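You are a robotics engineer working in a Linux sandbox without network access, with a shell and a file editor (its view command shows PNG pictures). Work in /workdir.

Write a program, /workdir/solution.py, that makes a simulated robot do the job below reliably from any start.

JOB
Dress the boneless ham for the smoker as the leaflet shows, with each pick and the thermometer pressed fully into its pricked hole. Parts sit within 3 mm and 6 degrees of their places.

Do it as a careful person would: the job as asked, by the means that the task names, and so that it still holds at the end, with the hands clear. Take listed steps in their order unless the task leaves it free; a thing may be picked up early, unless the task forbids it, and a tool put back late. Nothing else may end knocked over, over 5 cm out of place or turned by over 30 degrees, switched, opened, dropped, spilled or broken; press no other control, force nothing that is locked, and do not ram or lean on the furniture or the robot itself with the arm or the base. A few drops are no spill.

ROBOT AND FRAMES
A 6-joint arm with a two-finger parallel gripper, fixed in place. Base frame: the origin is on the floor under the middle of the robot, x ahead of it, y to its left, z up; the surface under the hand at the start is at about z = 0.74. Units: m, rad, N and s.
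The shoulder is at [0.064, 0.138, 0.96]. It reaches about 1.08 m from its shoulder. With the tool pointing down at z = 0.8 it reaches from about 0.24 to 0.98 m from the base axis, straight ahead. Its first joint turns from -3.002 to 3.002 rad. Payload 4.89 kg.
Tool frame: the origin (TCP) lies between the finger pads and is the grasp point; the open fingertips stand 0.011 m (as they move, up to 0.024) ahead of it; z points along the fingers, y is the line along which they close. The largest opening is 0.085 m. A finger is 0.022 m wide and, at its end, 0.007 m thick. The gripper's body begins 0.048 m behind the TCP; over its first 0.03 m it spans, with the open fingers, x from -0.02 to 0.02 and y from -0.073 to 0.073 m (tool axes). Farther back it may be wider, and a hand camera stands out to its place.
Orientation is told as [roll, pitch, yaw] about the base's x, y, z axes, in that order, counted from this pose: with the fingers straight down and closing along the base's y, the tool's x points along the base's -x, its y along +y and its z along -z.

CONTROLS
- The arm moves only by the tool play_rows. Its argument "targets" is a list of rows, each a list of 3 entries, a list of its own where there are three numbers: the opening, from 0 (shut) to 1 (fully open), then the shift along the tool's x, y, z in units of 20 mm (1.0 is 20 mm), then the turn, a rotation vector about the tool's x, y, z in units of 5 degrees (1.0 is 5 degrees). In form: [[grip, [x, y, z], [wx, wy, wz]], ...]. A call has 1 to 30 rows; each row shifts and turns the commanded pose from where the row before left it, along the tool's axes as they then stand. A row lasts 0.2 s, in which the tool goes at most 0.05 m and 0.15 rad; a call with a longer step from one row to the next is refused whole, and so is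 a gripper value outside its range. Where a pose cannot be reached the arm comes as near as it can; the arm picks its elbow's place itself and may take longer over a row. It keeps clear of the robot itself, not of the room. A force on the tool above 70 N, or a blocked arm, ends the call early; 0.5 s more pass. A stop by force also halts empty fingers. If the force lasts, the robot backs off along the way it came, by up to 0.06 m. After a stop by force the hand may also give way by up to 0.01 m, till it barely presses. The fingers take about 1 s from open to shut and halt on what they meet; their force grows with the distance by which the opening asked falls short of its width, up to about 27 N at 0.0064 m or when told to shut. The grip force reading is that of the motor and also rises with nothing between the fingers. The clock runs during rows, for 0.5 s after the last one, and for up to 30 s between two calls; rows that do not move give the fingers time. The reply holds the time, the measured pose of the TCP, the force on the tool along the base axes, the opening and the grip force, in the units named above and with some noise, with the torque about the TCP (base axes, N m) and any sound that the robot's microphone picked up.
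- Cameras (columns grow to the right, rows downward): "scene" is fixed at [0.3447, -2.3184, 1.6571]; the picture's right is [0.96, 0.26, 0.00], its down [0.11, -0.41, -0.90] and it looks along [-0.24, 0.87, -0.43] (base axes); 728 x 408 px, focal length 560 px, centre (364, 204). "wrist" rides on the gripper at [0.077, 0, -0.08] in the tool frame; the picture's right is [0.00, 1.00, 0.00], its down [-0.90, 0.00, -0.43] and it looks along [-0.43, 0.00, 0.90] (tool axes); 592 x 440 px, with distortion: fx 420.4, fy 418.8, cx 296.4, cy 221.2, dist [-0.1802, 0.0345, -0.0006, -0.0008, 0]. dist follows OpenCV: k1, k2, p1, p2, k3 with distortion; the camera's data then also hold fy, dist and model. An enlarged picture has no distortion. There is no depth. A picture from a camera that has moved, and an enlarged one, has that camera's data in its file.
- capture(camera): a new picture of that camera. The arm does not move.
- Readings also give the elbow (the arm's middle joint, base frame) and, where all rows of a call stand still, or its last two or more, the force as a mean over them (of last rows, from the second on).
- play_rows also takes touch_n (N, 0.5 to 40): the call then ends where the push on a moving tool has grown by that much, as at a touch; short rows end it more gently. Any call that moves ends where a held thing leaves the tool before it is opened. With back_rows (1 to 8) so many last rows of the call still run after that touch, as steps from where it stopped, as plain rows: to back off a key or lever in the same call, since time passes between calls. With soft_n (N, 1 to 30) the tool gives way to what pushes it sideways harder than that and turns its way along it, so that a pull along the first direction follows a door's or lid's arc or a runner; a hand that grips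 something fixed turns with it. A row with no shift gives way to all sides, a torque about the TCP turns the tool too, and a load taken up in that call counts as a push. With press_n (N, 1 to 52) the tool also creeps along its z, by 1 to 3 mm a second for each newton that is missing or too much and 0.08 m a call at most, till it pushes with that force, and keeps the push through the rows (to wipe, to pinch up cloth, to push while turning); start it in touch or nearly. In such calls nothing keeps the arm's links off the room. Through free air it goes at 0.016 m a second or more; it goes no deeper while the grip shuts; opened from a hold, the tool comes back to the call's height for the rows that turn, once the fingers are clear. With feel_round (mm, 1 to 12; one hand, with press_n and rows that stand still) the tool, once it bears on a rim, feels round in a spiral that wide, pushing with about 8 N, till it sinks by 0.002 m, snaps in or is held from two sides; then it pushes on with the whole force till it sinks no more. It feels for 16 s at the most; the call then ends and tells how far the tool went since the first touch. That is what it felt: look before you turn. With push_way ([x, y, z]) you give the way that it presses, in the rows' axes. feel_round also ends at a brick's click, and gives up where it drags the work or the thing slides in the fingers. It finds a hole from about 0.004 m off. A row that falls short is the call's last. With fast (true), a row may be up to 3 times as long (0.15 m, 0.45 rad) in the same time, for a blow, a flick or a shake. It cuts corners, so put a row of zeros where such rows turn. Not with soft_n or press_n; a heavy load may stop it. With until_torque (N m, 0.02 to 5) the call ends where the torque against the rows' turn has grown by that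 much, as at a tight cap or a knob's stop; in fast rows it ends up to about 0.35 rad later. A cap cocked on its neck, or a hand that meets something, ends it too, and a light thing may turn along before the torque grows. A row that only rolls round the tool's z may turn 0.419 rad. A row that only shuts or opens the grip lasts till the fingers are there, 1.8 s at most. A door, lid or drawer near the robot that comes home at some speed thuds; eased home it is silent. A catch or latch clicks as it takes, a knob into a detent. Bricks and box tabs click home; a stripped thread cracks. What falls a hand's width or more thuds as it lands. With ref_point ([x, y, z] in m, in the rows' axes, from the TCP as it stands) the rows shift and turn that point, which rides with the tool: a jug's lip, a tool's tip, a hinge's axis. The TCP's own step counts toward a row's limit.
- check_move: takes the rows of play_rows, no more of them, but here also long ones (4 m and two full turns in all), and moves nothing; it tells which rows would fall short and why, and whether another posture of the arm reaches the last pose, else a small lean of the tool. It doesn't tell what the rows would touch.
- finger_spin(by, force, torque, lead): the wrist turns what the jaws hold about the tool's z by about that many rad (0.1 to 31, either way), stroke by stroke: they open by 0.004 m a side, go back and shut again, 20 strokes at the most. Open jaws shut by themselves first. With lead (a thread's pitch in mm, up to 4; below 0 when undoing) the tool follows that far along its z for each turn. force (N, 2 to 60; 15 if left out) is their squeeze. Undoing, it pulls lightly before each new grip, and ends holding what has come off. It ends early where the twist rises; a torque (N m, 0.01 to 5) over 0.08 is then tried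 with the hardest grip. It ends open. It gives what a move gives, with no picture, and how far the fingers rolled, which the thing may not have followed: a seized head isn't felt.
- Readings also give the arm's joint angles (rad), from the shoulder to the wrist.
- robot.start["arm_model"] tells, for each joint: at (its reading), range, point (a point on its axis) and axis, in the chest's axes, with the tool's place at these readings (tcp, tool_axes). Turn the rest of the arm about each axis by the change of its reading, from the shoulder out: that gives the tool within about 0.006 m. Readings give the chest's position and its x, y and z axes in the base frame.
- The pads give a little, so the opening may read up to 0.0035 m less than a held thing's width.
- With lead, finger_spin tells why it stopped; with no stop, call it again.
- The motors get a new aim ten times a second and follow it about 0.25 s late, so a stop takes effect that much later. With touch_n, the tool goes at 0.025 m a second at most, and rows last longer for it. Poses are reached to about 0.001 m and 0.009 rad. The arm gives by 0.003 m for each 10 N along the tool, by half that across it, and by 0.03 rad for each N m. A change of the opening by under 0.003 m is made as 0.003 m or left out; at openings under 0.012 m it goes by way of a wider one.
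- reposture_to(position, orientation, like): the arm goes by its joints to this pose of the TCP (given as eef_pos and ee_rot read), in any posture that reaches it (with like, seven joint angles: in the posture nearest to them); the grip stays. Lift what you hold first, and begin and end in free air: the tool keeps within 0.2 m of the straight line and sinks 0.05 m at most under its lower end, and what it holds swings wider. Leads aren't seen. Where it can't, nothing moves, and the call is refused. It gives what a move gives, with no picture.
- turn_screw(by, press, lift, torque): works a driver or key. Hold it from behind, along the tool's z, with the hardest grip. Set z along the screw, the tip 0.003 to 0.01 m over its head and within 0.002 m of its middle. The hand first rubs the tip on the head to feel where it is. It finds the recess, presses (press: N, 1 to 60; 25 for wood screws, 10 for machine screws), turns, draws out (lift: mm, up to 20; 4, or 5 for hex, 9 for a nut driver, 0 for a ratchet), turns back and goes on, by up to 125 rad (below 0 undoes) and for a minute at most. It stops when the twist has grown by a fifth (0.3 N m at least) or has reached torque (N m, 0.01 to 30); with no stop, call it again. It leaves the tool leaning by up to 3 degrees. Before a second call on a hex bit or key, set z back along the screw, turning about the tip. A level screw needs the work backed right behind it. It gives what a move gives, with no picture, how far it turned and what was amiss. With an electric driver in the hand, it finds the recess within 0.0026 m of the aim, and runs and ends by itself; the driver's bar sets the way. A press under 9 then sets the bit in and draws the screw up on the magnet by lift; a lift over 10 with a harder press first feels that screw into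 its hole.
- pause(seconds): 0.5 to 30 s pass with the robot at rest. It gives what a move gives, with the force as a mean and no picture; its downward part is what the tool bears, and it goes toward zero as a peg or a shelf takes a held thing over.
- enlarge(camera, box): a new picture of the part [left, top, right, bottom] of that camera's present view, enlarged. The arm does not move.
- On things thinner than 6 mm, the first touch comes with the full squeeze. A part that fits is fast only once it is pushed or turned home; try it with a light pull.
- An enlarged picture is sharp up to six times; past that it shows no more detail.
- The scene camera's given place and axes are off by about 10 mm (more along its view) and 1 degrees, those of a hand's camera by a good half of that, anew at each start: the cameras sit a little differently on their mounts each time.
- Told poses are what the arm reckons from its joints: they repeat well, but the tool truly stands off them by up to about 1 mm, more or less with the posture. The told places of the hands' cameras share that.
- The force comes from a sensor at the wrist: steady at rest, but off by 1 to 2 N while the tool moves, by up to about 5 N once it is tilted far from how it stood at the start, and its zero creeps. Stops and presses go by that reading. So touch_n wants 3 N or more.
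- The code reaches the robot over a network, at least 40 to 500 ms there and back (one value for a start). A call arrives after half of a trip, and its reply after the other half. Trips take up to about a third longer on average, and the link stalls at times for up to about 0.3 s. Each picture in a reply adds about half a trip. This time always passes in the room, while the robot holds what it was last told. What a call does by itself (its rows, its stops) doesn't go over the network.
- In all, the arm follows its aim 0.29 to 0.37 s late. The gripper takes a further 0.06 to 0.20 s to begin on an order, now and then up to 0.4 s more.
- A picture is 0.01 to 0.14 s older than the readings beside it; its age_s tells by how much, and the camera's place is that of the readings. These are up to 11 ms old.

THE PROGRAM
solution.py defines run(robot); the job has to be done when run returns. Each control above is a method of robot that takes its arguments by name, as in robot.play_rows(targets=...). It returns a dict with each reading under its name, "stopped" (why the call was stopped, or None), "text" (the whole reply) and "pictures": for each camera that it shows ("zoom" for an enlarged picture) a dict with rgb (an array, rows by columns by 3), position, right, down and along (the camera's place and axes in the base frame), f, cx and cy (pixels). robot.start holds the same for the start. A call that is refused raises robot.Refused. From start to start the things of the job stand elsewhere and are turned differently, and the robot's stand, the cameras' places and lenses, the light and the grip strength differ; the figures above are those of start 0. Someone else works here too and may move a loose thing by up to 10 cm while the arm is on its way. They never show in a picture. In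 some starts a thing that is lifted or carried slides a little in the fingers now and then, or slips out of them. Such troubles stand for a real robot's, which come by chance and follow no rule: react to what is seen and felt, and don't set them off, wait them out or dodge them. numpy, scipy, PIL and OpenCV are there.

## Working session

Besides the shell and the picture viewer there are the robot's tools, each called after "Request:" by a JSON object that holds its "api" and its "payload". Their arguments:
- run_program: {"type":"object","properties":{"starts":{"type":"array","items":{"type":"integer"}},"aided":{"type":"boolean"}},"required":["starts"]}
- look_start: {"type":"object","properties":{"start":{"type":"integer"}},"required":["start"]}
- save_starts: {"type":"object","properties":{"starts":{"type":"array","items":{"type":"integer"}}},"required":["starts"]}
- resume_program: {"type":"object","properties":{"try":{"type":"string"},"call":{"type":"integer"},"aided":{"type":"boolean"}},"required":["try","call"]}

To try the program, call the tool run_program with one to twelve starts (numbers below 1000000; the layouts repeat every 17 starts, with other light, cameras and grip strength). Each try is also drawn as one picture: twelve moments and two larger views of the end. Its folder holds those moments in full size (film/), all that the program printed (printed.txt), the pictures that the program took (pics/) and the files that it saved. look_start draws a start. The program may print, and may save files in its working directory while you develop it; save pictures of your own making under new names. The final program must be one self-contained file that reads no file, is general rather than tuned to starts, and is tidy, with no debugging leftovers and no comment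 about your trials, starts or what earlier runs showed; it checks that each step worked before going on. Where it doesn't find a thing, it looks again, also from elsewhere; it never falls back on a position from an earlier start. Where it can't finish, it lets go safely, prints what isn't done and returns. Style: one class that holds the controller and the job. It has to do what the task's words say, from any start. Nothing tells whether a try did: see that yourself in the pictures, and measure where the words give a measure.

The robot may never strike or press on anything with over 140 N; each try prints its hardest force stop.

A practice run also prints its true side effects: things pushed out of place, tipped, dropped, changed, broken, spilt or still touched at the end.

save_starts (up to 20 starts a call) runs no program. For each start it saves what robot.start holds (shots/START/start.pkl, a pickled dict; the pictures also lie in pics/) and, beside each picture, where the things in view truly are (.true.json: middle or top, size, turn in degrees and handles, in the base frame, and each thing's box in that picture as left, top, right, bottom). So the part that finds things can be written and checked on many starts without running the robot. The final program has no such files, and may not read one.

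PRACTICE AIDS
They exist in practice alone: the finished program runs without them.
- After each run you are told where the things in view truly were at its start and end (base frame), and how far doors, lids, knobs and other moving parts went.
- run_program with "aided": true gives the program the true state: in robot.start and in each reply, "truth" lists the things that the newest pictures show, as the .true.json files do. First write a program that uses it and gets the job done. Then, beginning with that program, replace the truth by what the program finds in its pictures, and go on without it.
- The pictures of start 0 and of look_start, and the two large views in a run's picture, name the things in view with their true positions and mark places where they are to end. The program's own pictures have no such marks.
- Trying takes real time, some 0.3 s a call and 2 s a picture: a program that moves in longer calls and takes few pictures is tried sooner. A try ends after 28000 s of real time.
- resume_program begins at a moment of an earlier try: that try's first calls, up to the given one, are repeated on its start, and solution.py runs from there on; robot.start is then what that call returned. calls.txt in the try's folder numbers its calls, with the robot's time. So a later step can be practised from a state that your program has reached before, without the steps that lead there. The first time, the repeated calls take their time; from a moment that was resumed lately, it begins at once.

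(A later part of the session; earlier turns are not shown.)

View /workdir/runs/044_start48/film.png

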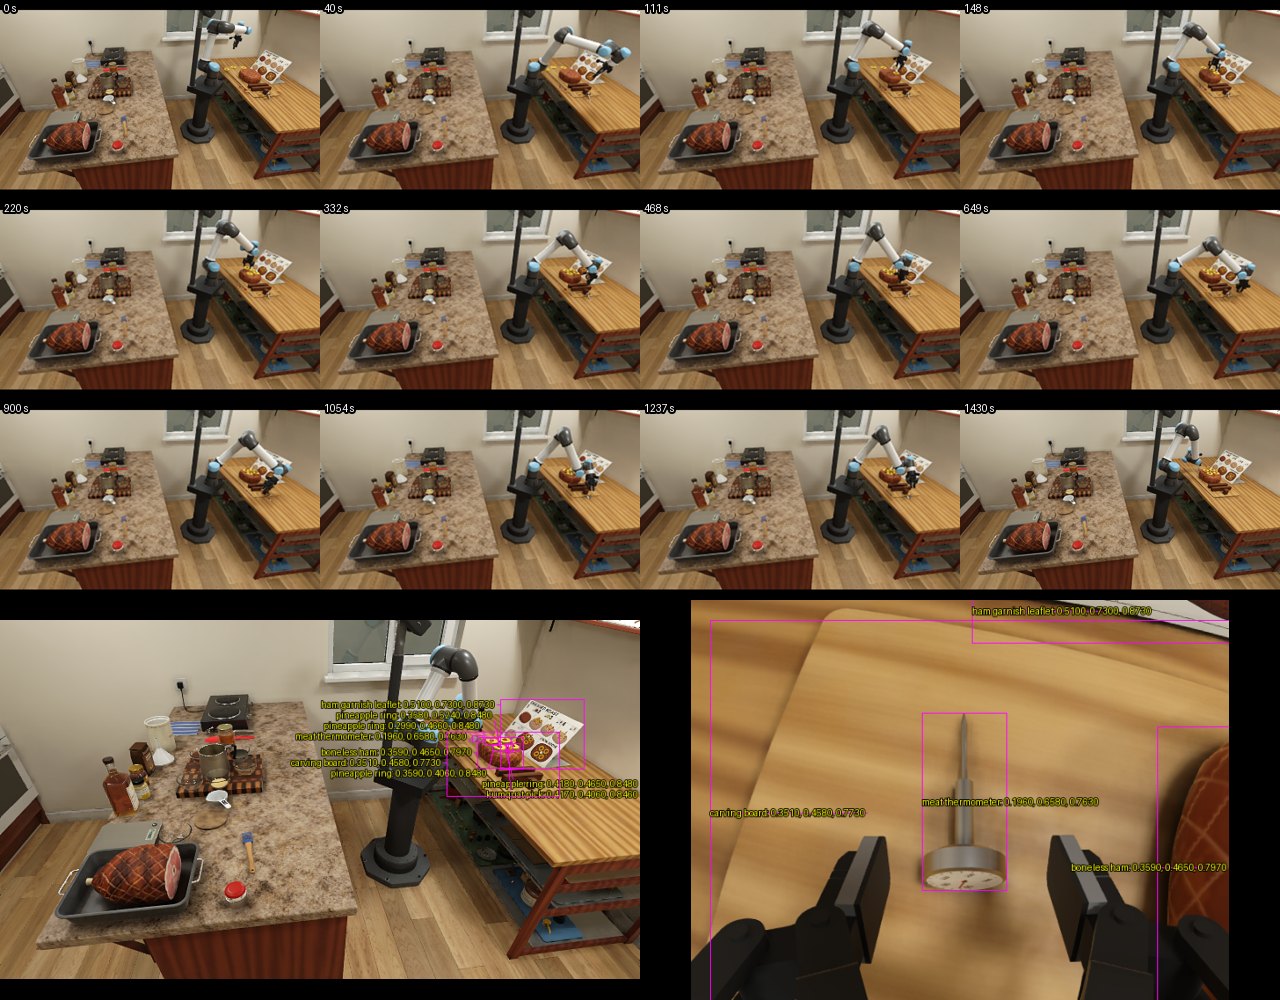

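```bash
cd /workdir && cat src/00_head.py src/10_move.py
```

```text
"""Dress the ham as the leaflet shows: four pineapple rings round the diagonal holes, a cherry
pick through each, four kumquat picks in the outer holes, then the thermometer in the middle.

Everything is found with the hand camera, which is first calibrated on the ham's pricked holes.
Lengths are in metres, angles in radians.
"""
import itertools
from types import SimpleNamespace as Record

import cv2
import numpy as np
from scipy.optimize import least_squares
from scipy.spatial import ConvexHull
from scipy.spatial.transform import Rotation

MM = 0.001
DEG = np.pi / 180
EX, EY, UP = np.eye(3)

# The hand: its axes when pointing down, the line of its fingers, its largest opening and its camera's nominal mount.
TOOL_DOWN = np.diag([-1.0, 1.0, -1.0])
FINGERS = np.array([0.0, 0.0, 1.0])
WIDEST = 85 * MM
LENS = np.array([77, 0, -80]) * MM
LENS_AXES = Rotation.from_euler("YZ", [-25.5, 90], degrees=True).as_matrix()
TABLE_HEIGHT = 0.74

# The ham's holes about the middle of its top, and the leaflet's steps with the holes they use.
HAM_HOLES = np.array([[0, 0, 0], [41.5, 41.5, 0], [-41.5, 41.5, 0], [41.5, -41.5, 0],
                      [-41.5, -41.5, 0], [0, 76, 0], [83, 0, 0], [-83, 0, 0], [0, -76, 0]]) * MM
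HAM_TOP = 102 * MM
STEPS = [("ring", (1, 2, 3, 4)), ("cherry", (1, 2, 3, 4)), ("kumquat", (5, 6, 7, 8)),
         ("thermometer", (0,))]

# The carving board with its two racks and its block (x, y and z spans, z from the table).
BOARD_BOXES = np.array([[[-380, 380], [-150, 150], [-30, 12]], [[179, 211], [-109, 109], [-30, 52]],
                        [[244, 276], [-109, 109], [-30, 52]], [[317, 353], [-18, 18], [-30, 66]]]) * MM
RACK_HOLES = np.array([[x, y, 52] for x in (195, 260) for y in (-90, -30, 30, 90)]
                      + [[335, 0, 66]]) * MM

# Where the arm keeps out, about the board: the window's wall with its sill, the back wall and its shelf.
WALLS = np.array([[[-1500, -610], [-2000, 2000], [-300, 1500]], [[-2000, 2000], [490, 1500], [-300, 1500]],
                  [[-2000, 2000], [280, 1500], [690, 1500]]]) * MM

# The leaflet on its stand: width, length and slope.
LEAFLET = (0.42, 0.32, 55 * DEG)

# Parts as solids round an axis that runs from the head (fruit, dial) to the point:
# (form, from, to, radius, bore).
SHAPES = {kind: [(form, *(MM * np.array(size))) for form, *size in pieces] for kind, pieces in {
    "ring": [("rod", -5.8, 5.8, 34.5, 14.5)],
    "cherry": [("ball", -11, 11, 11, 0), ("rod", -25.3, -12, 6, 0), ("spike", 10, 46, 1.7, 0)],
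    "kumquat": [("ball", -14.7, 14.7, 11, 0), ("rod", -29.3, -16, 6, 0), ("spike", 14, 50, 1.7, 0)],
    "thermometer": [("rod", -5.5, 6, 21, 0), ("rod", 6, 50, 5, 0), ("spike", 50, 100, 1.7, 0)],
}.items()}
POINT = 6 * MM
RING_CIRCLES = np.array([(33.5, -5), (33.5, 4), (16, -5), (16, 4), (25, 0)]) * MM

# The dips of a pick or the thermometer that lies, and of one that leans steeply or stands on its crown.
LYING, STEEP = np.arange(-33, 40, 6) * DEG, np.r_[-87:-35:6, 45:80:6] * DEG

# How far from the head's centre a part's lowest point lies when it is home, and its hole's mouth.
SEAT = {"ring": 6 * MM, "cherry": 10 * MM, "kumquat": 14 * MM, "thermometer": 50 * MM}
CROWN = {"cherry": 26 * MM, "kumquat": 30 * MM, "thermometer": 6 * MM}
KNOB_REST = {"cherry": 20 * MM, "kumquat": 24 * MM}
PICKS = ("cherry", "kumquat")

# Where parts can be gripped: (name, place on the axis, width, skews of the jaws, reluctance).
HEAD_SKEWS, END_SKEWS = (0, -10, 10, -22, 22, -35, 35), (-90, 90, -86, 86, -82, 82, -78, 78)
GRIPS = {"ring": [("head", 0, 69.5, (0,), 0)],
         "cherry": [("head", 0, 22, HEAD_SKEWS, 0), ("knob", -20, 12, (0,), 2), ("ends", 10, 71, END_SKEWS, 2)],
         "kumquat": [("head", 0, 22, HEAD_SKEWS, 0), ("knob", -24, 12, (0,), 2), ("ends", 10, 79, END_SKEWS, 2)],
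         "thermometer": [("head", 0, 42, (0,), 0), ("stem", 24, 10, (0,), 1), ("stem", 36, 10, (0,), 2)]}

# What can be done with a part: set it in, turn it in the jaws first, lay it down elsewhere, or only push it.
PLACE, PIVOT, LAY_DOWN, SWEEP = range(4)

# The gaps that count as free air and as a touch, the way in to a grip, and the range of a close look.
FAR, TOUCH, HOVER, NEARBY = 30 * MM, 1 * MM, 65 * MM, 140 * MM


def unit(v):
    return v / np.maximum(np.linalg.norm(v, axis=-1, keepdims=True), 1e-12)


def turn(vector):
    return Rotation.from_rotvec(vector).as_matrix()


def angle_between(a, b):
    return float(np.arccos(np.clip(a @ b, -1, 1)))


def shortest_turn(a, b):
    return turn(unit(np.cross(a, b)) * angle_between(a, b))


def heading(yaw, dip=0.0):
    """Unit vectors with this bearing that point this far below the level."""
    yaw, dip = np.broadcast_arrays(yaw, dip)
    return np.stack([np.cos(yaw) * np.cos(dip), np.sin(yaw) * np.cos(dip), -np.sin(dip)], -1)


def bearing(v):
    return np.arctan2(v[..., 1], v[..., 0])


def across(axis):
    """Two unit vectors square to the axis and to each other; the first is level if it can be."""
    first = unit(np.cross(axis, UP if abs(axis[2]) < 0.99 else EX))
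    return first, np.cross(axis, first)


def hand_axes(yaw, pitch=0.0):
    return turn(np.multiply.outer(yaw, UP)) @ turn(np.multiply.outer(pitch, EY)) @ TOOL_DOWN


def ramp(values, low, high):
    return np.clip((values - low) / (high - low), 0, 1)


def box_corners(spans):
    return np.array(list(itertools.product(*spans)), float)


def hull_planes(points):
    return np.unique(ConvexHull(points).equations.round(7), axis=0).astype(np.float32)


def convex_solid(points):
    return Record(planes=hull_planes(points), low=points.min(0), high=points.max(0))


def gap_to(planes, points):
    """How far points are outside a convex solid, at least (below zero: inside)."""
    return (points @ planes[:, :3].T + planes[:, 3]).max(-1)


def ray_entry(planes, origin, rays):
    """Where rays enter a convex solid, in multiples of their length; infinite where they miss."""
    rate = rays @ planes[:, :3].T
    rate[np.abs(rate) < 1e-9] = 1e-9
    meet = -(planes[:, :3] @ origin + planes[:, 3]).astype(np.float32) / rate
    near = np.where(rate < 0, meet, -np.inf).max(-1)
    far = np.where(rate > 0, meet, np.inf).min(-1)
    return np.where((near < far) & (near > 0), near, np.inf)


def finger_reach(opening):
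    """How far the fingertips stand ahead of the TCP; they swing on links of 57.5 mm."""
    return np.sqrt((57.5 * MM) ** 2 - (opening / 2 - 5.7 * MM) ** 2) - 33 * MM


def hand_blocks(opening):
    """The hand as eight-cornered blocks in tool axes: pads first, then fingers, links and body."""
    half, tip = opening / 2 / MM, finger_reach(opening) / MM
    knuckle = (61 + 0.1 * half, -66 - 0.55 * half)

    def prism(depth, quad):
        return np.array([[x, y, z] for x in (-depth, depth) for y, z in quad])

    one_side = [prism(11, [(half, tip - 38), (half, tip), (half + 6.8, tip - 38), (half + 6.8, tip)]),
                prism(10, [(half + 6, tip - 38), (half + 6, tip - 6), (half + 12.7, tip - 38),
                           (half + 12, tip - 6)]),
                prism(13.5, [(half + 1, tip - 50), (half + 1, tip - 37), (half + 31, tip - 55),
                             (half + 27, tip - 43)]),
                prism(17, [(7, -80), (half + 1, tip - 48), knuckle, (half + 31, tip - 53)])]
    blocks = [block * [1, side, 1] for block in one_side for side in (1, -1)]
    blocks += [prism(20, [(-43, -105), (-22, -49), (43, -105), (22, -49)]),
               box_corners([(-36, 36), (-36, 36), (-190, -103)]),
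               box_corners([(-54, -31), (-14, 14), (-121, -83)]),
               np.array([[x, y, z] for y in (-14, 14)
                         for x, z in [(37, -118), (86, -80), (37, -126), (100, -108)]]),
               np.array([[x, y, z] for y in (-14, 14)
                         for x, z in [(63, -92), (86, -80), (74, -116), (100, -104)]])]
    return [block * MM for block in blocks]


def block_skin(corners, spacing):
    """Points spread over the faces of an eight-cornered block."""
    cube = corners.reshape(2, 2, 2, 3)
    counts = [int(np.linalg.norm(np.diff(cube, axis=k), axis=-1).max() / spacing) + 2 for k in range(3)]
    grid = box_corners([np.linspace(0, 1, n) for n in counts])
    grid = grid[((grid == 0) | (grid == 1)).any(1)]
    share = np.stack([1 - grid, grid], -1)
    return np.einsum("ni,nj,nk,ijkd->nd", share[:, 0], share[:, 1], share[:, 2], cube)


def part_length(part):
    """From the centre of a part's head to its far end."""
    return SHAPES[part.kind][-1][2]


def part_tip(part):
    return part.at + part_length(part) * part.axis


def moved(part, at, axes):
    return Record(kind=part.kind, at=at + axes @ part.at, axis=axes @ part.axis)


def part_gap(part, points):
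    """About how far points are outside a part (below zero: inside)."""
    offset = points - part.at
    along = offset @ part.axis
    out = np.sqrt(np.maximum((offset ** 2).sum(-1) - along ** 2, 0))
    gaps = []
    for form, low, high, radius, bore in SHAPES[part.kind]:
        middle, half = (low + high) / 2, (high - low) / 2
        if form == "ball":
            gaps.append((np.hypot((along - middle) / half, out / radius) - 1) * radius)
        else:
            if form == "spike":
                radius = radius * np.minimum((high - along) / POINT, 1)
            side = np.maximum(out - radius, bore - out) if bore else out - radius
            gaps.append(np.maximum(side, np.abs(along - middle) - half))
    return np.min(gaps, 0)


def part_skin(part, spacing=3 * MM):
    """Points spread over a part's surface."""
    first, second = across(part.axis)
    points = []
    for form, low, high, radius, bore in SHAPES[part.kind]:
        for share in np.linspace(-1, 1, int((high - low) / spacing) + 2):
            r = radius * np.sqrt(1 - share ** 2) if form == "ball" else radius
            radii = np.arange(r, bore, -2 * spacing) if abs(share) == 1 and r else [r]
            for r in radii:
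                angle = np.linspace(0, 2 * np.pi, int(2 * np.pi * r / spacing) + 1, endpoint=False)[:, None]
                points.append(part.axis * ((low + high) + share * (high - low)) / 2
                              + r * (np.cos(angle) * first + np.sin(angle) * second))
    return part.at + np.vstack(points)


def circles(centres, axes, sizes):
    """Points on circles round these axes, a row for each; a size is a radius and a place on the axis."""
    angle = np.linspace(0, 2 * np.pi, 16, endpoint=False)[:, None]
    first = unit(np.cross(axes, across(axes[0])[0]))[:, None]
    circle = np.cos(angle) * first + np.sin(angle) * np.cross(axes[:, None], first)
    points = np.hstack([radius * circle + along * axes[:, None] for radius, along in sizes])
    return (centres[:, None] + points).astype(np.float32)


def part_outline(part, eye):
    """Points on the edges that a part shows to this eye, and their normals."""
    axis = part.axis
    first, second = across(axis)
    toward = eye - part.at - axis * ((eye - part.at) @ axis)
    found = []
    for form, low, high, radius, bore in SHAPES[part.kind]:
        if form == "ball":
            stretch = radius * np.eye(3) + ((high - low) / 2 - radius) * np.outer(axis, axis)
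            seen_from = np.linalg.solve(stretch, eye - part.at)
            far = np.linalg.norm(seen_from)
            one, two = across(seen_from / far)
            angle = np.linspace(0, 2 * np.pi, 48, endpoint=False)[:, None]
            limb = seen_from / far ** 2 + np.sqrt(1 - far ** -2) * (np.cos(angle) * one + np.sin(angle) * two)
            found.append((limb @ stretch, (np.cos(angle) * two - np.sin(angle) * one) @ stretch))
            continue
        lean = radius / max(np.linalg.norm(toward), 1e-9)
        for side in (1, -1) if lean < 1 else ():
            out = lean * unit(toward) + side * np.sqrt(1 - lean ** 2) * np.cross(axis, unit(toward))
            along = np.arange(low + MM, high - (POINT if form == "spike" else MM), 1.6 * MM)[:, None]
            found.append((along * axis + radius * out, np.tile(axis, (len(along), 1))))
            if form == "spike":
                share = np.linspace(0.3, 0.85, 6)[:, None]
                found.append((high * axis + share * (radius * out - POINT * axis),
                              np.tile(POINT * axis - radius * out, (len(share), 1))))
        if form == "rod":
            for along, r in itertools.product((low, high), (radius, bore) if bore else (radius,)):
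                angle = np.linspace(0, 2 * np.pi, int(12 + r / (0.6 * MM)), endpoint=False)[:, None]
                found.append((along * axis + r * (np.cos(angle) * first + np.sin(angle) * second),
                              np.cos(angle) * second - np.sin(angle) * first))
    offsets, tangents = (np.vstack(x) for x in zip(*found))
    points = part.at + offsets
    rays = unit(eye - points)
    steps = np.r_[0.7, 1.5, 2.5, 4:30:2, 30:112:4][:, None, None] * MM
    shown = part_gap(part, points + steps * rays).min(0) > -0.15 * MM
    return points[shown], unit(np.cross(tangents, rays))[shown]


def overlaps(part, kind, centre):
    """Whether a head of this kind at this centre would be the same thing as the part, or inside it."""
    if part.kind == kind:
        return np.linalg.norm(part.at - centre) < {"ring": 10, "thermometer": 40}.get(kind, 15) * MM
    return kind != "ring" and part_gap(part, centre) < 2 * MM


def clashing(part, other):
    """Whether two parts that were found would take up the same room."""
    if part.kind == other.kind == "ring":
        return part_gap(other, part_skin(part, 6 * MM)).min() < -4.5 * MM or overlaps(other, "ring", part.at)
    return overlaps(other, part.kind, part.at)


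def gaps_to(things, points):
    """The least gap, up to FAR, between each row of points and these solids or parts."""
    flat = points.reshape(-1, 3)
    gaps = np.full(len(flat), FAR, np.float32)
    least, most = flat.min(0) - FAR, flat.max(0) + FAR
    for thing in things:
        solid = hasattr(thing, "planes")
        ends = [thing.low, thing.high] if solid else [thing.at, part_tip(thing)]
        rim = 0 if solid else 35 * MM
        low, high = np.min(ends, 0) - rim, np.max(ends, 0) + rim
        if (low < most).all() and (high > least).all():
            near = np.flatnonzero(flat[:, 2] < high[2] + FAR)
            near = near[((flat[near] > low - FAR) & (flat[near] < high + FAR)).all(1)]
            for rows in np.array_split(near, len(near) // 10000 + 1):
                gaps[rows] = np.minimum(gaps[rows], gap_to(thing.planes, flat[rows]) if solid
                                        else part_gap(thing, flat[rows]))
    return gaps.reshape(points.shape[:-1]).min(-1)


def crowding(fixed, loose, own):
    """The cost of the hand's gaps to fixed things, to other parts and to the part that it is after."""
    cost = np.maximum(4 - fixed / MM, 0) ** 2 / 5 + np.clip(4 - loose / MM, 0, 3) ** 2 / 2 + 8 * (loose < TOUCH)
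    return np.where((fixed > TOUCH) & (own > TOUCH), cost, np.inf)


def carried(at, axes, points):
    """Points given in tool axes, for each of many poses of the tool."""
    return (at[:, None] + points @ axes.transpose(0, 2, 1)).astype(np.float32)


def climb(score, start, spread, rng, count=600, rounds=6):
    """Random search from a start, narrowing round the best tries; gives the best and its score."""
    middle, spread = np.array(start, float), np.array(spread, float)
    for _ in range(rounds):
        tries = middle + spread * rng.standard_normal((count, len(middle)))
        tries[0] = middle
        scores = score(tries)
        order = np.argsort(-scores)[:count // 25]
        middle, spread = tries[order[0]], np.maximum(tries[order].std(0), 0.35 * spread)
    return middle, float(scores[order[0]])


def spaced(scored, least, apart):
    """The (place, score) pairs over a least score, best first, without those close to a better one."""
    kept = []
    for at, score in sorted(scored, key=lambda pair: -pair[1]):
        if score > least and all(np.linalg.norm(at - other) > apart for other, _ in kept):
            kept.append((at, score))
    return kept


class Trouble(Exception):
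    """A step did not go as planned."""


class HamDresser:
    """The controller and the job."""

    def __init__(self, robot):
        self.robot = robot
        self.rng = np.random.default_rng(0)
        self.snaps = 0
        self.read(robot.start)
        self.learn_arm(robot.start)
        self.aim, self.aim_axes, self.asked = self.at, self.axes, WIDEST
        self.mount, self.told_shift, self.lens_at, self.lens_axes = np.zeros(6), np.zeros(3), LENS, LENS_AXES
        self.wood = None
        self.hands = {}
        self.solids = {}
        self.loose = []
        self.home = {}
        self.doubted = []
        self.held = None
        self.tries = self.setbacks = self.surveys = 0

    # ---------------------------------------------------------------- the arm and the hand

    def read(self, reply):
        self.at = np.array(reply["eef_pos"], float)
        self.axes = Rotation.from_euler("xyz", reply["ee_rot"]).as_matrix() @ TOOL_DOWN
        self.force = np.array(reply["ft_force"], float)
        self.opening = reply["grip_width"]
        self.squeeze = reply["finger_force"]
        self.stopped = reply["stopped"]
        self.snaps += "snap" in reply["text"]

    def learn_arm(self, start):
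        """Takes the arm's link lengths and joint ranges from its model."""
        model = start["arm_model"]
        point, axis = np.array(model["point"]), np.array(model["axis"])
        upper, fore = np.linalg.norm(np.cross(point[[3, 4]] - point[[1, 3]], axis[1]), axis=1)
        self.arm = Record(pivot=np.array(start["chest position"]) + point[0] @ np.array(start["chest axes"]),
                          offset=(point[5] - point[0]) @ axis[1], upper=upper, fore=fore,
                          wrist=abs((point[6] - point[5]) @ axis[5]), tool=(model["tcp"] - point[5]) @ axis[6],
                          most_roll=model["range"][6][1], most_bend=model["range"][3][1])

    def posture(self, at, way):
        """Where the arm's joints stand with the TCP at this place and the fingers pointing this way."""
        arm = self.arm
        wrist = at - arm.tool * way
        flat = wrist - arm.pivot
        radius = np.hypot(flat[..., 0], flat[..., 1])
        pan = np.arctan2(flat[..., 1], flat[..., 0]) - np.arcsin(np.minimum(arm.offset / radius, 1))
        ahead, side = heading(pan), heading(pan + np.pi / 2)
        link = unit(np.cross(way, side))
        knuckle = wrist - arm.wrist * link
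        out, high = ((knuckle - arm.pivot) * ahead).sum(-1), (knuckle - arm.pivot)[..., 2]
        span = np.hypot(out, high)
        bend = np.arccos(np.clip((span ** 2 - arm.upper ** 2 - arm.fore ** 2) / (2 * arm.upper * arm.fore), -1, 1))
        lift = np.arctan2(high, out) + np.arctan2(arm.fore * np.sin(bend), arm.upper + arm.fore * np.cos(bend))
        elbow, cuff = arm.pivot + arm.upper * heading(pan, -lift), knuckle - arm.offset * side
        within_range = (radius > arm.offset + 0.08) & (out > 0.05) & (bend > 0.4) & (bend < arm.most_bend - 0.15)
        clear_of_mast = np.maximum(pan - 0.42, 0) * (lift - np.pi / 2 - 0.18) < 0.025
        wrist_open = (way * side).sum(-1) > -0.8
        return Record(joints=np.stack([wrist, knuckle, (knuckle + cuff) / 2, cuff, (3 * cuff + elbow) / 4], -2),
                      link=link, reachable=within_range & clear_of_mast & wrist_open)

    def roll_of(self, at, axes):
        """The angle of the arm's last joint at these poses."""
        link = self.posture(at, axes[..., 2]).link
        return np.arctan2((link * axes[..., 1]).sum(-1), -(link * axes[..., 0]).sum(-1))

    def reachable(self, at, axes):
        """Which poses the arm can take, with its wrist clear of the fixed things."""
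        posture = self.posture(at, axes[..., 2])
        good = posture.reachable & (np.abs(self.roll_of(at, axes)) < self.arm.most_roll - 0.08)
        for solid in self.solids.values():
            good &= gap_to(solid.planes, posture.joints).min(-1) > 75 * MM
        return good

    def hand_model(self, opening):
        """The hand's blocks as planes, and points on them, sparse and dense."""
        key = round(opening / MM)
        if key not in self.hands:
            blocks = hand_blocks(key * MM)
            spacings = np.array([3] * 4 + [6] * 2 + [8] * 3 + [14, 9, 9, 9]) * MM
            sparse, dense = (np.vstack([block_skin(block, scale * spacing) for block, spacing in zip(blocks, spacings)])
                             for scale in (4, 1))
            self.hands[key] = Record(planes=[hull_planes(block) for block in blocks], sparse=sparse, dense=dense)
        return self.hands[key]

    def obstacles(self, loose=True):
        return [*self.solids.values(), *self.home.values(), *(self.loose if loose else [])]

    def clearance(self, at, axes, opening=None):
        """The least gap at each pose between anything known and the hand, as it is or empty at this opening."""
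        skin = self.hand_model(max(self.opening, self.asked) if opening is None else opening).dense
        if self.held and opening is None:
            skin = np.vstack([skin, part_skin(self.held)])
        return gaps_to(self.obstacles(), carried(at, axes, skin))

    def play(self, places, axes, **options):
        """Takes the tool through these poses, one a row; tells whether it got to the end."""
        for first in range(0, len(places), 30):
            rows = []
            for at, now in zip(places[first:first + 30], axes[first:first + 30]):
                spin = Rotation.from_matrix(self.aim_axes.T @ now).as_rotvec()
                rows.append([float(self.asked / WIDEST), ((at - self.aim) @ self.aim_axes / (20 * MM)).tolist(),
                             (spin / (5 * DEG)).tolist()])
                self.aim, self.aim_axes = at, now
            self.read(self.robot.play_rows(targets=rows, **options))
            if self.stopped or np.linalg.norm(self.at - self.aim) > 3 * MM + 0.4 * MM * np.linalg.norm(self.force):
                self.aim, self.aim_axes = self.at, self.axes
                return False
        return True

    def settle(self):
        """Comes to rest in free air, and counts further moves from where the tool then is."""
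        self.read(self.robot.pause(seconds=0.5))
        self.aim, self.aim_axes = self.at, self.axes

    def line(self, at, axes=None, step=20 * MM):
        """Poses on a straight line from the present aim."""
        spin = np.zeros(3) if axes is None else Rotation.from_matrix(self.aim_axes.T @ axes).as_rotvec()
        count = int(max(np.linalg.norm(at - self.aim) / step, np.linalg.norm(spin) / 0.1)) + 1
        shares = np.arange(1, count + 1)[:, None] / count
        return self.aim + shares * (at - self.aim), self.aim_axes @ turn(shares * spin)

    def move(self, at, axes=None, step=20 * MM):
        """A straight move that is not meant to meet anything."""
        self.move_along(*self.line(at, axes, step))

    def feel(self, at, axes=None, force=6.0, step=5 * MM):
        """A slow straight move that ends at a touch; tells whether it met nothing."""
        return self.play(*self.line(at, axes, step), touch_n=force)

    def lift(self, way=UP, height=HOVER):
        """Draws the hand straight back, slowly at first."""
        rises = np.r_[2, 5, 9, 15, 24:height / MM - 5:12, height / MM][:, None] * MM
        self.move_along(self.aim + rises * way, np.tile(self.aim_axes, (len(rises), 1, 1)))

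    def move_along(self, places, axes):
        """Follows these poses and comes to rest; where it is stopped, it backs off the way it came."""
        way = [(self.aim, self.aim_axes), *zip(places, axes)]
        if self.play([*places, places[-1], places[-1]], [*axes, axes[-1], axes[-1]]):
            return
        if self.stopped or np.linalg.norm(self.at - places[-1]) > 15 * MM:
            trouble = Trouble(self.stopped or "the arm fell short")
            apart = [np.linalg.norm(at - self.at) + 0.1 * np.linalg.norm(now - self.axes) for at, now in way]
            self.play(*self.line(*way[max(np.argmin(apart) - 3, 0)]))
            raise trouble

        self.asked = float(np.clip(opening, 0, WIDEST))
        for _ in range(3):
            if self.play([self.aim] * 2, [self.aim_axes] * 2):
                return

    def swing(self, start, end):
        """Poses on an arc round the arm's foot, with the last joint turning within its range."""
        flat = np.array([start[0], end[0]]) - self.arm.pivot
        ends = np.c_[np.hypot(flat[:, 0], flat[:, 1]), np.arctan2(flat[:, 1], flat[:, 0]), flat[:, 2],
                     [self.roll_of(*start), self.roll_of(*end)], [start[1][:, 2], end[1][:, 2]]]

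        def poses(shares):
            values = ends[0] + shares[:, None] * (ends[1] - ends[0])
            at = self.arm.pivot + values[:, :1] * heading(values[:, 1]) + values[:, 2:3] * UP
            way = unit(values[:, 4:])
            link = self.posture(at, way).link
            x = -np.cos(values[:, 3:4]) * link - np.sin(values[:, 3:4]) * np.cross(way, link)
            return at, np.stack([x, np.cross(way, x), way], -1)

        fine = np.linspace(0, 1, 60)
        at, axes = poses(fine)
        spins = Rotation.from_matrix(axes[:-1].transpose(0, 2, 1) @ axes[1:]).magnitude()
        shifts = np.linalg.norm(np.diff(at, axis=0), axis=1)
        rows = np.r_[0, np.cumsum(np.maximum(shifts / 0.045, spins / 0.135) + 1e-6)]
        return poses(np.interp(np.linspace(0, rows[-1], int(rows[-1]) + 2)[1:], rows, fine))

    def ease(self, at):
        """The level direction in which the arm gets to this place more easily."""
        outward = (at - self.arm.pivot) * [1, 1, 0]
        return unit(outward) * np.sign(0.55 - np.linalg.norm(outward))

    def route(self, at, axes, rise, pull):
        """Poses that lead up, round and down to a pose, drawn into easier reach; with no rise, directly there."""
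        stops = [(self.aim, self.aim_axes), (at, axes)]
        if rise is not None:
            top = max(self.aim[2], at[2]) + rise
            stops[1:1] = [(np.r_[place[:2], top] + pull * self.ease(place), now) for place, now in stops]
        legs = []
        for start, end in zip(stops, stops[1:]):
            if np.linalg.norm(end[0] - start[0]) > MM or end[1] is not start[1]:
                legs += [self.swing(start, end), (end[0][None], end[1][None])]
        return [np.concatenate(x) for x in zip(*legs or [(at[None], axes[None])])]

    def travel(self, at, axes):
        """Goes to a pose in free air, on as high a way as it takes to stay clear."""
        wanted = self.clearance(np.array([self.aim, at]), np.array([self.aim_axes, axes])).min() - 2 * MM
        ways = [(rise, pull) for pull in (0, 0.08, 0.18) for rise in (0, 0.03, 0.06, 0.1, 0.15, 0.2)]
        routes = []
        for way in [(None, 0)] * bool(wanted > 25 * MM) + ways:
            places, turns = self.route(at, axes, *way)
            strained = np.flatnonzero(~self.reachable(places, turns))
            if len(strained) and (strained[-1] > 2 or self.reachable(self.aim, self.aim_axes)):
                continue
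            between = (places + np.vstack([self.aim, places[:-1]])) / 2
            gap = min(self.clearance(places, turns).min(), self.clearance(between, turns).min())
            if gap >= min(wanted, 5 * MM):
                routes.append((gap, places, turns))
            if gap >= wanted:
                break
        if not routes:
            raise Trouble("there is no clear way for the arm")
        self.move_along(*max(routes, key=lambda route: route[0])[1:])
```

```bash
cd /workdir && cat src/50_job.py
```

```text
    # ---------------------------------------------------------------- handling the parts

    def holding(self):
        return self.opening > self.asked + 0.8 * MM and self.squeeze > 1.5

    def close_jaws(self, width):
        """Closes in one stroke, to a firm hold that stays well short of crushing the food."""
        self.set_grip(width - (7 if width > 60 * MM else 4.7) * MM)

    def take(self, part, grip, views):
        """Picks a part up, after a last look that it still lies as it did."""
        self.asked = grip.opening
        self.travel(grip.at + HOVER * grip.back, grip.axes)
        view = self.picture()
        alone = self.seen_near(view, part, 2 * MM * np.array(across(unit(part.at - view.at))),
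                               2 * DEG * np.array(across(part.axis)))
        in_sight = self.visible(view, part_outline(part, view.at)[0]).mean() > 0.5
        if in_sight and (alone.match < 0.2 or np.linalg.norm(alone.at - part.at) > 2.5 * MM):
            raise Trouble(f"the {part.kind} has moved")
        at = grip.at + (self.fit_edges([*views, view], part, 1.5 * MM).at - part.at) * [1, 1, 0]
        if not self.feel(at, grip.axes) and np.linalg.norm(self.at - at) > 2.5 * MM:
            self.lift(grip.back)
            raise Trouble(f"the fingers met something on the way to the {part.kind}")
        reached = self.at
        self.close_jaws(grip.width)
        if not self.holding() or self.opening > grip.width + 6 * MM:
            self.set_grip(grip.opening)
            self.lift(grip.back)
            raise Trouble(f"the jaws missed the {part.kind}")
        self.loose = [other for other in self.loose if other is not part]
        self.held = moved(part, (at - reached - grip.at) @ grip.axes, grip.axes.T)
        self.held.at[1] = -grip.station * self.held.axis[1]
        self.lift(grip.back)
        self.check_held()

    def check_held(self):
        if not self.holding():
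            kind, self.held = self.held.kind, None
            raise Trouble(f"the {kind} slipped out of the fingers")

    def let_go(self):
        part = moved(self.held, self.at, self.axes)
        self.set_grip(self.release_opening())
        self.held = None
        self.lift()
        return part

    def lay_down(self):
        at, axes = self.plan_lay_down()
        self.travel(at + 40 * MM * UP, axes)
        self.check_held()
        self.feel(at, axes, force=4.0)
        self.loose.append(self.let_go())

    def sweep(self, part, plan):
        """Pushes a part that can't be gripped into the open."""
        self.asked = 0.0
        self.travel(plan.start + HOVER * UP, plan.axes)
        self.set_grip(0)
        if self.feel(plan.start, force=5.0):
            self.feel(plan.end, step=4 * MM)
            part.at = plan.pushed.at + (self.at - plan.end) * [1, 1, 0]
            self.feel(self.aim + 3 * MM * unit(plan.start - plan.end))
        self.lift()

    def pivot(self):
        """Turns the held pick in the jaws, till it points nearly along the fingers."""
        at, axes = self.plan_pivot()
        self.travel(at[0] + 20 * MM * UP, axes[0])
        self.check_held()
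        way_in = self.line(at[0], axes[0], 4 * MM)
        self.play([*way_in[0][:-1], *at], [*way_in[1][:-1], *axes], touch_n=12.0)
        swing = Rotation.from_matrix(axes[0].T @ self.axes).as_rotvec()[1]
        self.held.axis = turn(-swing * EY) @ self.held.axis
        self.lift(height=40 * MM)
        self.check_held()
        if self.held.axis[2] < np.cos(50 * DEG):
            raise Trouble("the hand met something while it turned the pick")

    def bring_over(self, centre, height, give):
        """Holds the part upright this high over a centre, measures it there, and gives the pose for the centre."""
        for attempt in range(4):
            at, axes = self.plan_placing(centre)
            self.travel(at + (height + 10 * MM * attempt) * UP, axes)
            self.check_held()
            seen, match = self.see_held(give)
            if match < 0.22:
                continue
            head = at + axes @ self.held.at
            change, self.held = np.linalg.norm(part_tip(seen) - part_tip(self.held)), seen
            if change < (3 + 0.6 * attempt) * MM:
                axes = shortest_turn(axes @ self.held.axis, -UP) @ axes
                return head - axes @ self.held.at, axes
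        raise Trouble(f"the {self.held.kind} can't be made out in the hand")

    def go_exactly(self, at, axes):
        """Goes to a pose, and counts the next move from where the tool has truly come to rest."""
        self.move(at, axes, step=8 * MM)
        self.aim = self.at

    def set_ring(self, hole):
        at, axes = self.bring_over(self.holes[hole] + SEAT["ring"] * UP, 35 * MM, FINGERS)
        self.go_exactly(at + 4 * MM * UP, axes)
        self.feel(at, force=4.0, step=MM)
        return self.let_go()

    def stick_in(self, hole):
        """Sets the held pick or thermometer part way into its hole, and lets it sink."""
        depth, give = (18 if self.held.kind in PICKS else 25) * MM, FINGERS
        for along in np.array([0, 2.5, -2.5, 0, 4.5, -4.5, 6.5, -6.5]) * MM:
            centre = self.holes[hole] + (part_length(self.held) - depth) * UP
            at, axes = self.bring_over(centre, depth + 20 * MM, give)
            at, give = at + along * unit((axes @ (part_tip(self.held) - LENS)) * [1, 1, 0]), self.held.axis
            mouth = np.r_[at[:2], (self.holes[hole] - axes @ part_tip(self.held))[2]]
            self.go_exactly(mouth + 4 * MM * UP, axes)
            if self.feel(mouth - 6 * MM * UP, force=3.5, step=MM):
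                self.feel(at, force=5.0, step=2 * MM)
            if self.at[2] < mouth[2] - 9 * MM:
                seen, match = self.see_held(give)
                slid, swung = np.linalg.norm(seen.at - self.held.at), angle_between(seen.axis, self.held.axis)
                if match > 0.2 and slid < 5 * MM and swung < 18 * DEG:
                    return self.let_go()
            self.lift(height=mouth[2] + 20 * MM - self.aim[2])
        raise Trouble(f"the {self.held.kind} did not find its hole")

    def press_home(self, part, hole):
        """Presses a standing pick or thermometer down with the closed fingertips, till it sits."""
        seated = Record(kind=part.kind, at=self.holes[hole] + SEAT[part.kind] * UP, axis=-UP)
        top = seated.at + (finger_reach(0) + CROWN[part.kind]) * UP
        axes = hand_axes(np.arange(0, 360, 10) * DEG)
        at = np.tile(top, (len(axes), 1))
        self.loose = [other for other in self.loose if other is not part]
        cost = (np.maximum(10 - self.clearance(at, axes, 0.0) / MM, 0)
                + np.abs(self.roll_of(at, axes) - self.roll_of(self.aim, self.aim_axes)))
        axes = axes[np.where(self.reachable(at, axes), cost, np.inf).argmin()]
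        self.loose.append(part)
        proud = max(part.at[2] - seated.at[2], 0)
        self.asked = 0.0
        self.travel(top + (proud + 15 * MM) * UP, axes)
        self.set_grip(0)
        self.go_exactly(top + (proud + 4 * MM) * UP, axes)
        snaps = self.snaps
        for force in (17.0, 27.0):
            self.feel(top - 14 * MM * UP, force=force, step=max(1.2 * MM, (proud + 18 * MM) / 28))
            short = self.at[2] - top[2]
            if self.snaps > snaps or short < -2.5 * MM:
                break
        self.lift(height=proud + 40 * MM)
        if abs(short) > 2.5 * MM:
            raise Trouble(f"the {part.kind} did not go home")
        self.loose.pop()
        self.home[part.kind, hole] = seated

    # ---------------------------------------------------------------- the job

    def hole_reached(self, part, holes):
        """The hole that a ring lies neatly round, or that a pick or the thermometer stands in."""
        for hole in holes:
            off = part.at - self.holes[hole] - SEAT[part.kind] * UP
            if part.kind == "ring":
                if np.linalg.norm(off[:2]) < 1.8 * MM and abs(off[2]) < 4 * MM and part.axis[2] < -0.995:
                    return hole
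            elif self.hole_under(part) == hole and off[2] > -6 * MM:
                return hole
        return None

    def choose_part(self, kind):
        """The loose part of this kind that is easiest to pick up; any that lies on the ham goes first."""
        parts = [part for part in self.loose if part.kind == kind]
        on_ham = [part for part in self.loose
                  if part.at[2] > self.ham.at[2] and np.linalg.norm(part.at - self.ham.at) < 0.14]
        if on_ham:
            return on_ham[0]
        if not parts:
            raise Trouble(f"no loose {kind} is to be seen")
        best, most = parts[self.rng.integers(len(parts))], np.inf
        for part in parts:
            grip = self.plan_grip(part, most)
            if grip:
                best, most = part, grip.cost - 0.3
        return best

    def advance(self, kind, holes):
        """Brings one part of this kind to one of these holes, or at least nearer to that."""
        part, views = self.examine(self.choose_part(kind))
        if part.kind != kind or self.hole_reached(part, holes) is None:
            plan, blocker = self.plan_access(part)
            if blocker:
                part, views = self.examine(blocker)
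                plan, blocker = self.plan_access(part)
            if plan.use == SWEEP:
                return self.sweep(part, plan)
            if blocker:
                raise Trouble(f"the {part.kind} is hemmed in")
            self.take(part, plan, views)
            if part.kind != kind or plan.use == LAY_DOWN:
                return self.lay_down()
            if plan.use == PIVOT:
                self.pivot()
            part = self.set_ring(holes[0]) if kind == "ring" else self.stick_in(holes[0])
            part = self.find_released(part, holes[0])
        hole = self.hole_reached(part, holes)
        if hole is None:
            raise Trouble(f"the {kind} did not stay at its hole")
        if kind == "ring":
            self.loose = [other for other in self.loose if other is not part]
            self.home[kind, hole] = part
        else:
            self.press_home(part, hole)
        self.setbacks = 0

    def recover(self):
        """Frees the hand and looks the work place over anew."""
        self.settle()
        if self.reachable(self.aim + 30 * MM * UP, self.aim_axes):
            self.lift(height=30 * MM)
        if self.held and self.holding():
            return self.lay_down()
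        self.held = None
        self.survey()

    def missing(self, kind, holes):
        return [hole for hole in holes if (kind, hole) not in self.home]

    def do_steps(self):
        """Works through the leaflet in its order, checking the ham after each step."""
        trouble = None
        while self.tries < 60 and self.setbacks < 8:
            try:
                if trouble:
                    self.recover()
                    trouble = None
                kind, holes = next((step for step in STEPS if self.missing(*step)), STEPS[-1])
                self.tries += 1
                if self.missing(kind, holes):
                    self.advance(kind, self.missing(kind, holes))
                if not self.missing(kind, holes):
                    self.inspect()
                    if not any(self.missing(*step) for step in STEPS):
                        return
            except Trouble as new:
                trouble = new
                self.setbacks += 1
                print(f"Trying again: {new}.")
        raise Trouble("too many tries have failed")

    def withdraw(self):
        """Lays down what is still held and takes the hand clear of the work."""
        try:
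            if self.held:
                self.lay_down()
            self.move(np.r_[self.aim[:2], max(self.aim[2], TABLE_HEIGHT + 0.27)])
        except (Trouble, self.robot.Refused) as trouble:
            print(f"The hand could not withdraw: {trouble}.")
        self.set_grip(WIDEST)

    def dress(self):
        try:
            self.find_work_place()
            self.do_steps()
            print("The ham is dressed.")
        except (Trouble, self.robot.Refused) as trouble:
            left = ", ".join(f"{len(self.missing(*step))} x {step[0]}" for step in STEPS if self.missing(*step))
            print(f"Not done ({trouble}). Still to be placed: {left}.")
        self.withdraw()


def run(robot):
    HamDresser(robot).dress()
```

```bash
cd /workdir && cat src/30_look.py; ls runs/044_start48; sed -n 18,34p runs/044_start48/calls.txt
```

```text
    # ---------------------------------------------------------------- looking round

    def picture(self):
        """A picture from the hand's camera; further moves count from the pose that it gives."""
        view = self.make_view(self.robot.capture(camera="wrist")["pictures"]["wrist"])
        self.aim, self.aim_axes = self.at, self.axes
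        if self.wood is not None:
            self.aim, self.aim_axes = view.tool_at, view.tool_axes
            self.prepare(view)
        return view

    def look(self, target, offset, roll=None):
        """A picture past the open jaws of a point from this offset, or from the nearest side within reach."""
        roll = np.clip(self.roll_of(self.aim, self.aim_axes), -2, 2) if roll is None else roll
        spins = turn(np.arange(0, 360, 10)[:, None] * DEG * UP)
        easier = self.ease(target + offset) + 0.3 * UP
        for pull in np.arange(0, 0.4, 0.025):
            eye = target + offset + pull * easier
            along = unit(target - eye)
            axes = np.array([*across(along), along]).T @ spins @ LENS_AXES.T
            at = eye - axes @ LENS
            cost = 3 * np.arccos(-axes[:, 2, 2]) ** 2 + np.abs(self.roll_of(at, axes) - roll)
            for best in np.argsort(cost):
                if (self.reachable(at[best] + [[0, 0, 0], [0, 0, 0.03]], axes[best]).all()
                        and self.clearance(at[[best]], axes[[best]], WIDEST)[0] > 28 * MM):
                    self.travel(at[best], axes[best])
                    if self.asked < WIDEST:
                        self.set_grip(WIDEST)
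                    return self.picture()
        raise Trouble("there is no place to look from")

    def search_ham(self):
        """Looks down along arcs round the arm's foot, from the start outward, till the ham shows."""
        start = bearing(self.at - self.arm.pivot)
        for far, turned in itertools.product((0.6, 0.75, 0.45), np.array([0, 30, -30, 60, -60, 90, -90]) * DEG):
            if not turned or -30 * DEG < start + turned < 80 * DEG:
                spot = np.r_[(self.arm.pivot + far * heading(start + turned))[:2], TABLE_HEIGHT]
                view = self.look(spot, 0.53 * UP, roll=0)
                if self.find_ham(view):
                    return view
        raise Trouble("the ham is not to be seen")

    def on_board(self, x, y, z=0.0):
        return self.placed(self.board, np.array([[x, y, z]]))[0]

    def find_work_place(self):
        """Finds the ham, calibrates the camera on it, and finds the board, the leaflet and the parts."""
        views = [self.search_ham()]
        self.table = TABLE_HEIGHT
        self.board = np.r_[self.ham.at[:2], self.ham.yaw]
        self.leaflet = np.r_[self.on_board(0, 0.17)[:2], self.ham.yaw]
        self.model_fixed_things()
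        axes = turn(UP * self.ham.yaw)
        for attempt in range(3):
            for offset, roll in [((0, 0.03, 0.24), 0), ((0.07, -0.03, 0.23), -1.5), ((-0.07, -0.03, 0.23), 1.5),
                                 ((0, -0.16, 0.2), 0)]:
                views.append(self.look(self.ham.at, axes @ offset + 0.03 * attempt * UP, roll))
            wide = self.survey_views(attempt)
            views += wide
            if self.calibrate(views):
                for view in views:
                    self.place_view(view)
                if self.find_board(wide) > 0.3:
                    break
        else:
            raise Trouble("the ham's holes and the racks can't be made out")
        self.find_leaflet(wide)
        self.model_fixed_things()
        self.find_wood(wide)
        self.loose = self.find_parts([self.prepare(view) for view in views[1:]])

    def survey_views(self, variant):
        """Pictures that cover the board and the table round it; each variant has them from other places."""
        shift, lean = (0.07 * heading(self.board[2] + k * variant) * min(variant, 1) for k in (2.4, 4.0))
        views = []
        for x, y, from_x, from_y in [(-0.3, -0.07, 0, -0.03), (-0.3, 0.07, -0.03, 0.03), (0.1, 0.07, 0.05, 0.02),
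                                     (0.2275, 0.06, 0, 0.04), (0.42, 0.05, 0.02, 0), (0.42, -0.1, 0.03, -0.02),
                                     (0.2275, -0.09, 0, -0.04), (0.05, -0.12, 0.05, -0.06)]:
            offset = turn(UP * self.board[2]) @ [from_x, from_y, 0.42]
            views.append(self.look(self.on_board(x, y) + shift, offset + lean, roll=0))
        return views

    def survey(self):
        self.surveys += 1
        self.loose = self.find_parts(self.survey_views(self.surveys))

    def close_views(self, part, count):
        """Pictures of a part from sides that lie well apart and that nothing fixed hides it from."""
        skin = part_skin(part, 6 * MM)
        ways = heading(*box_corners([self.board[2] + np.arange(0, 360, 30) * DEG, np.array([-80, -68, -56]) * DEG]).T)
        middle = (part.at + part_tip(part)) / 2
        worth = []
        for eye in middle + 0.24 * ways:
            rays = (skin - eye).astype(np.float32)
            hidden = np.min([ray_entry(solid.planes, eye, rays) for solid in self.solids.values()], 0) < 0.985
            far = np.linalg.norm((eye - self.arm.pivot)[:2])
            worth.append(1 - hidden.mean() - 2 * max(abs(far - 0.55) - 0.17, 0))
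        worth = np.array(worth) + 0.03 * self.rng.random(len(ways))
        views = []
        for _ in range(count):
            views.append(self.look(middle, 0.24 * ways[worth.argmax()]))
            worth -= 0.7 * np.maximum(1 - np.linalg.norm(ways - unit(views[-1].at - middle), axis=1) / 0.75, 0)
        return views

    def examine(self, part):
        """Looks closely at a loose part and its neighbours; gives the part as it now lies, and the pictures."""
        views = self.close_views(part, 3)
        found = self.find_parts(views, part.at)
        unseen = [other for other in self.loose if np.linalg.norm(other.at - part.at) > 0.03
                  and not any(clashing(other, new) for new in found)
                  and (np.linalg.norm(other.at - part.at) > NEARBY or self.may_be_there(views, other))]
        self.loose = []
        for kind, holes in STEPS:
            self.loose += [other for other in found + unseen if other.kind == kind][:len(self.missing(kind, holes))]
        same = [new for new in found if new.kind == part.kind]
        if not same:
            raise Trouble(f"the {part.kind} is no longer there")
        return self.rested(min(same, key=lambda new: np.linalg.norm(new.at - part.at))), views

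    def rested(self, part):
        """A nearly level ring that seems sunk into its support is taken to lie flat on it."""
        solids = list(self.solids.values())
        if part.kind == "ring" and abs(part.axis[2]) > 0.975 and gaps_to(solids, part_skin(part)[None])[0] < -1.5 * MM:
            above = part.at + 15 * MM * UP
            drop = min(ray_entry(solid.planes, above, -UP[None])[0] for solid in solids)
            if drop < 24 * MM:
                part.at, part.axis = above + (SEAT["ring"] - drop) * UP, -UP
        return part

    def may_be_there(self, views, part):
        """False where the pictures show a part's place well, and it is empty."""
        showing = [view for view in views if self.visible(view, part_skin(part, 8 * MM)).mean() > 0.6]
        return len(showing) < 2 or self.refit(showing, part, 1.5 * MM, 3 * DEG).match > 0.25

    def seen_near(self, view, part, shifts, turns):
        """The part where one picture shows it, after about these shifts and turns at most."""
        freedom = np.array([np.r_[shift, 0, 0, 0] for shift in shifts] + [np.r_[0, 0, 0, spin] for spin in turns])
        return self.search_edges([view], part, freedom)

    def see_held(self, give):
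        """The held part as a new picture shows it, in tool axes, with how well it matches.

        One picture tells little of distance, so the part is taken to have slid along the given line, if at all.
        """
        view = self.picture()
        part, jaws = moved(self.held, view.tool_at, view.tool_axes), view.tool_axes[:, 1]
        sight, lean = unit(part.at - view.at), (8 if part.kind in PICKS else 3) * DEG
        firm = unit(np.cross(jaws, view.tool_axes @ give))
        found = self.seen_near(view, part, [3 * MM * np.cross(sight, jaws), 0.7 * MM * jaws, 0.7 * MM * sight],
                               [lean * jaws, 0.6 * lean * np.cross(jaws, part.axis)])
        found.at = found.at - sight * ((found.at - part.at) @ firm) / (sight @ firm)
        fit = self.fit_edges([view], found, MM, 2 * MM, firm, jaws)
        return moved(fit, -view.tool_at @ view.tool_axes, view.tool_axes.T), found.match

    def find_released(self, part, hole):
        """Where the part just let go at this hole has come to rest."""
        view = self.picture()
        seat = self.holes[hole] + SEAT[part.kind] * UP
        ahead = unit((seat - view.at) * [1, 1, 0])
        aside, half = np.cross(UP, ahead), (part.at[2] - seat[2]) / 2 * UP
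        if part.kind == "ring":
            found = self.seen_near(view, Record(kind="ring", at=seat, axis=-UP), [2 * MM * ahead, 2 * MM * aside], [])
        else:
            found = self.seen_near(view, Record(kind=part.kind, at=seat + half, axis=-UP),
                                   [half, MM * aside, 0.3 * MM * ahead], [DEG * ahead, DEG * aside])
        fit = self.fit_edges([view], found, MM, 2 * MM, UP if part.kind == "ring" else ahead)
        if found.match > 0.3 and self.hole_reached(fit, [hole]) is not None:
            self.loose.append(fit)
            return fit
        self.loose.append(part)
        return self.examine(part)[0]

    def inspect(self):
        """Checks in two pictures that all that was placed is still so; what is not counts as loose again."""
        views = [self.look(self.ham.at, turn(UP * self.ham.yaw) @ [x, -0.04, 0.25]) for x in (-0.09, 0.09)]
        for (kind, hole), part in list(self.home.items()):
            fit = self.refit(views, part, MM, 2 * DEG)
            off = fit.at - self.holes[hole] - SEAT[kind] * UP
            most = (2.5 if kind == "ring" else 4.5) * MM
            if fit.match > 0.25 and np.linalg.norm(off[:2]) < most and abs(off[2]) < 3.5 * MM:
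                continue
            self.doubted.append((kind, hole))
            if self.doubted.count((kind, hole)) > 2:
                print(f"The {kind} at hole {hole} still looks out of place.")
            else:
                del self.home[kind, hole]
                self.loose.append(part)
calls.txt
fault.txt
film
film.png
log.pkl
log.txt
pics
printed.txt
solution.py
18 33.0 s capture
19 34.9 s play_rows
20 35.0 s capture
21 37.4 s play_rows
22 37.4 s capture
23 39.6 s play_rows
24 39.6 s capture
25 42.0 s play_rows
26 42.0 s capture
27 44.2 s play_rows
28 44.2 s capture
29 73.1 s play_rows
30 73.2 s capture
31 76.2 s play_rows
32 76.2 s capture
33 80.2 s play_rows
34 80.3 s capture
```

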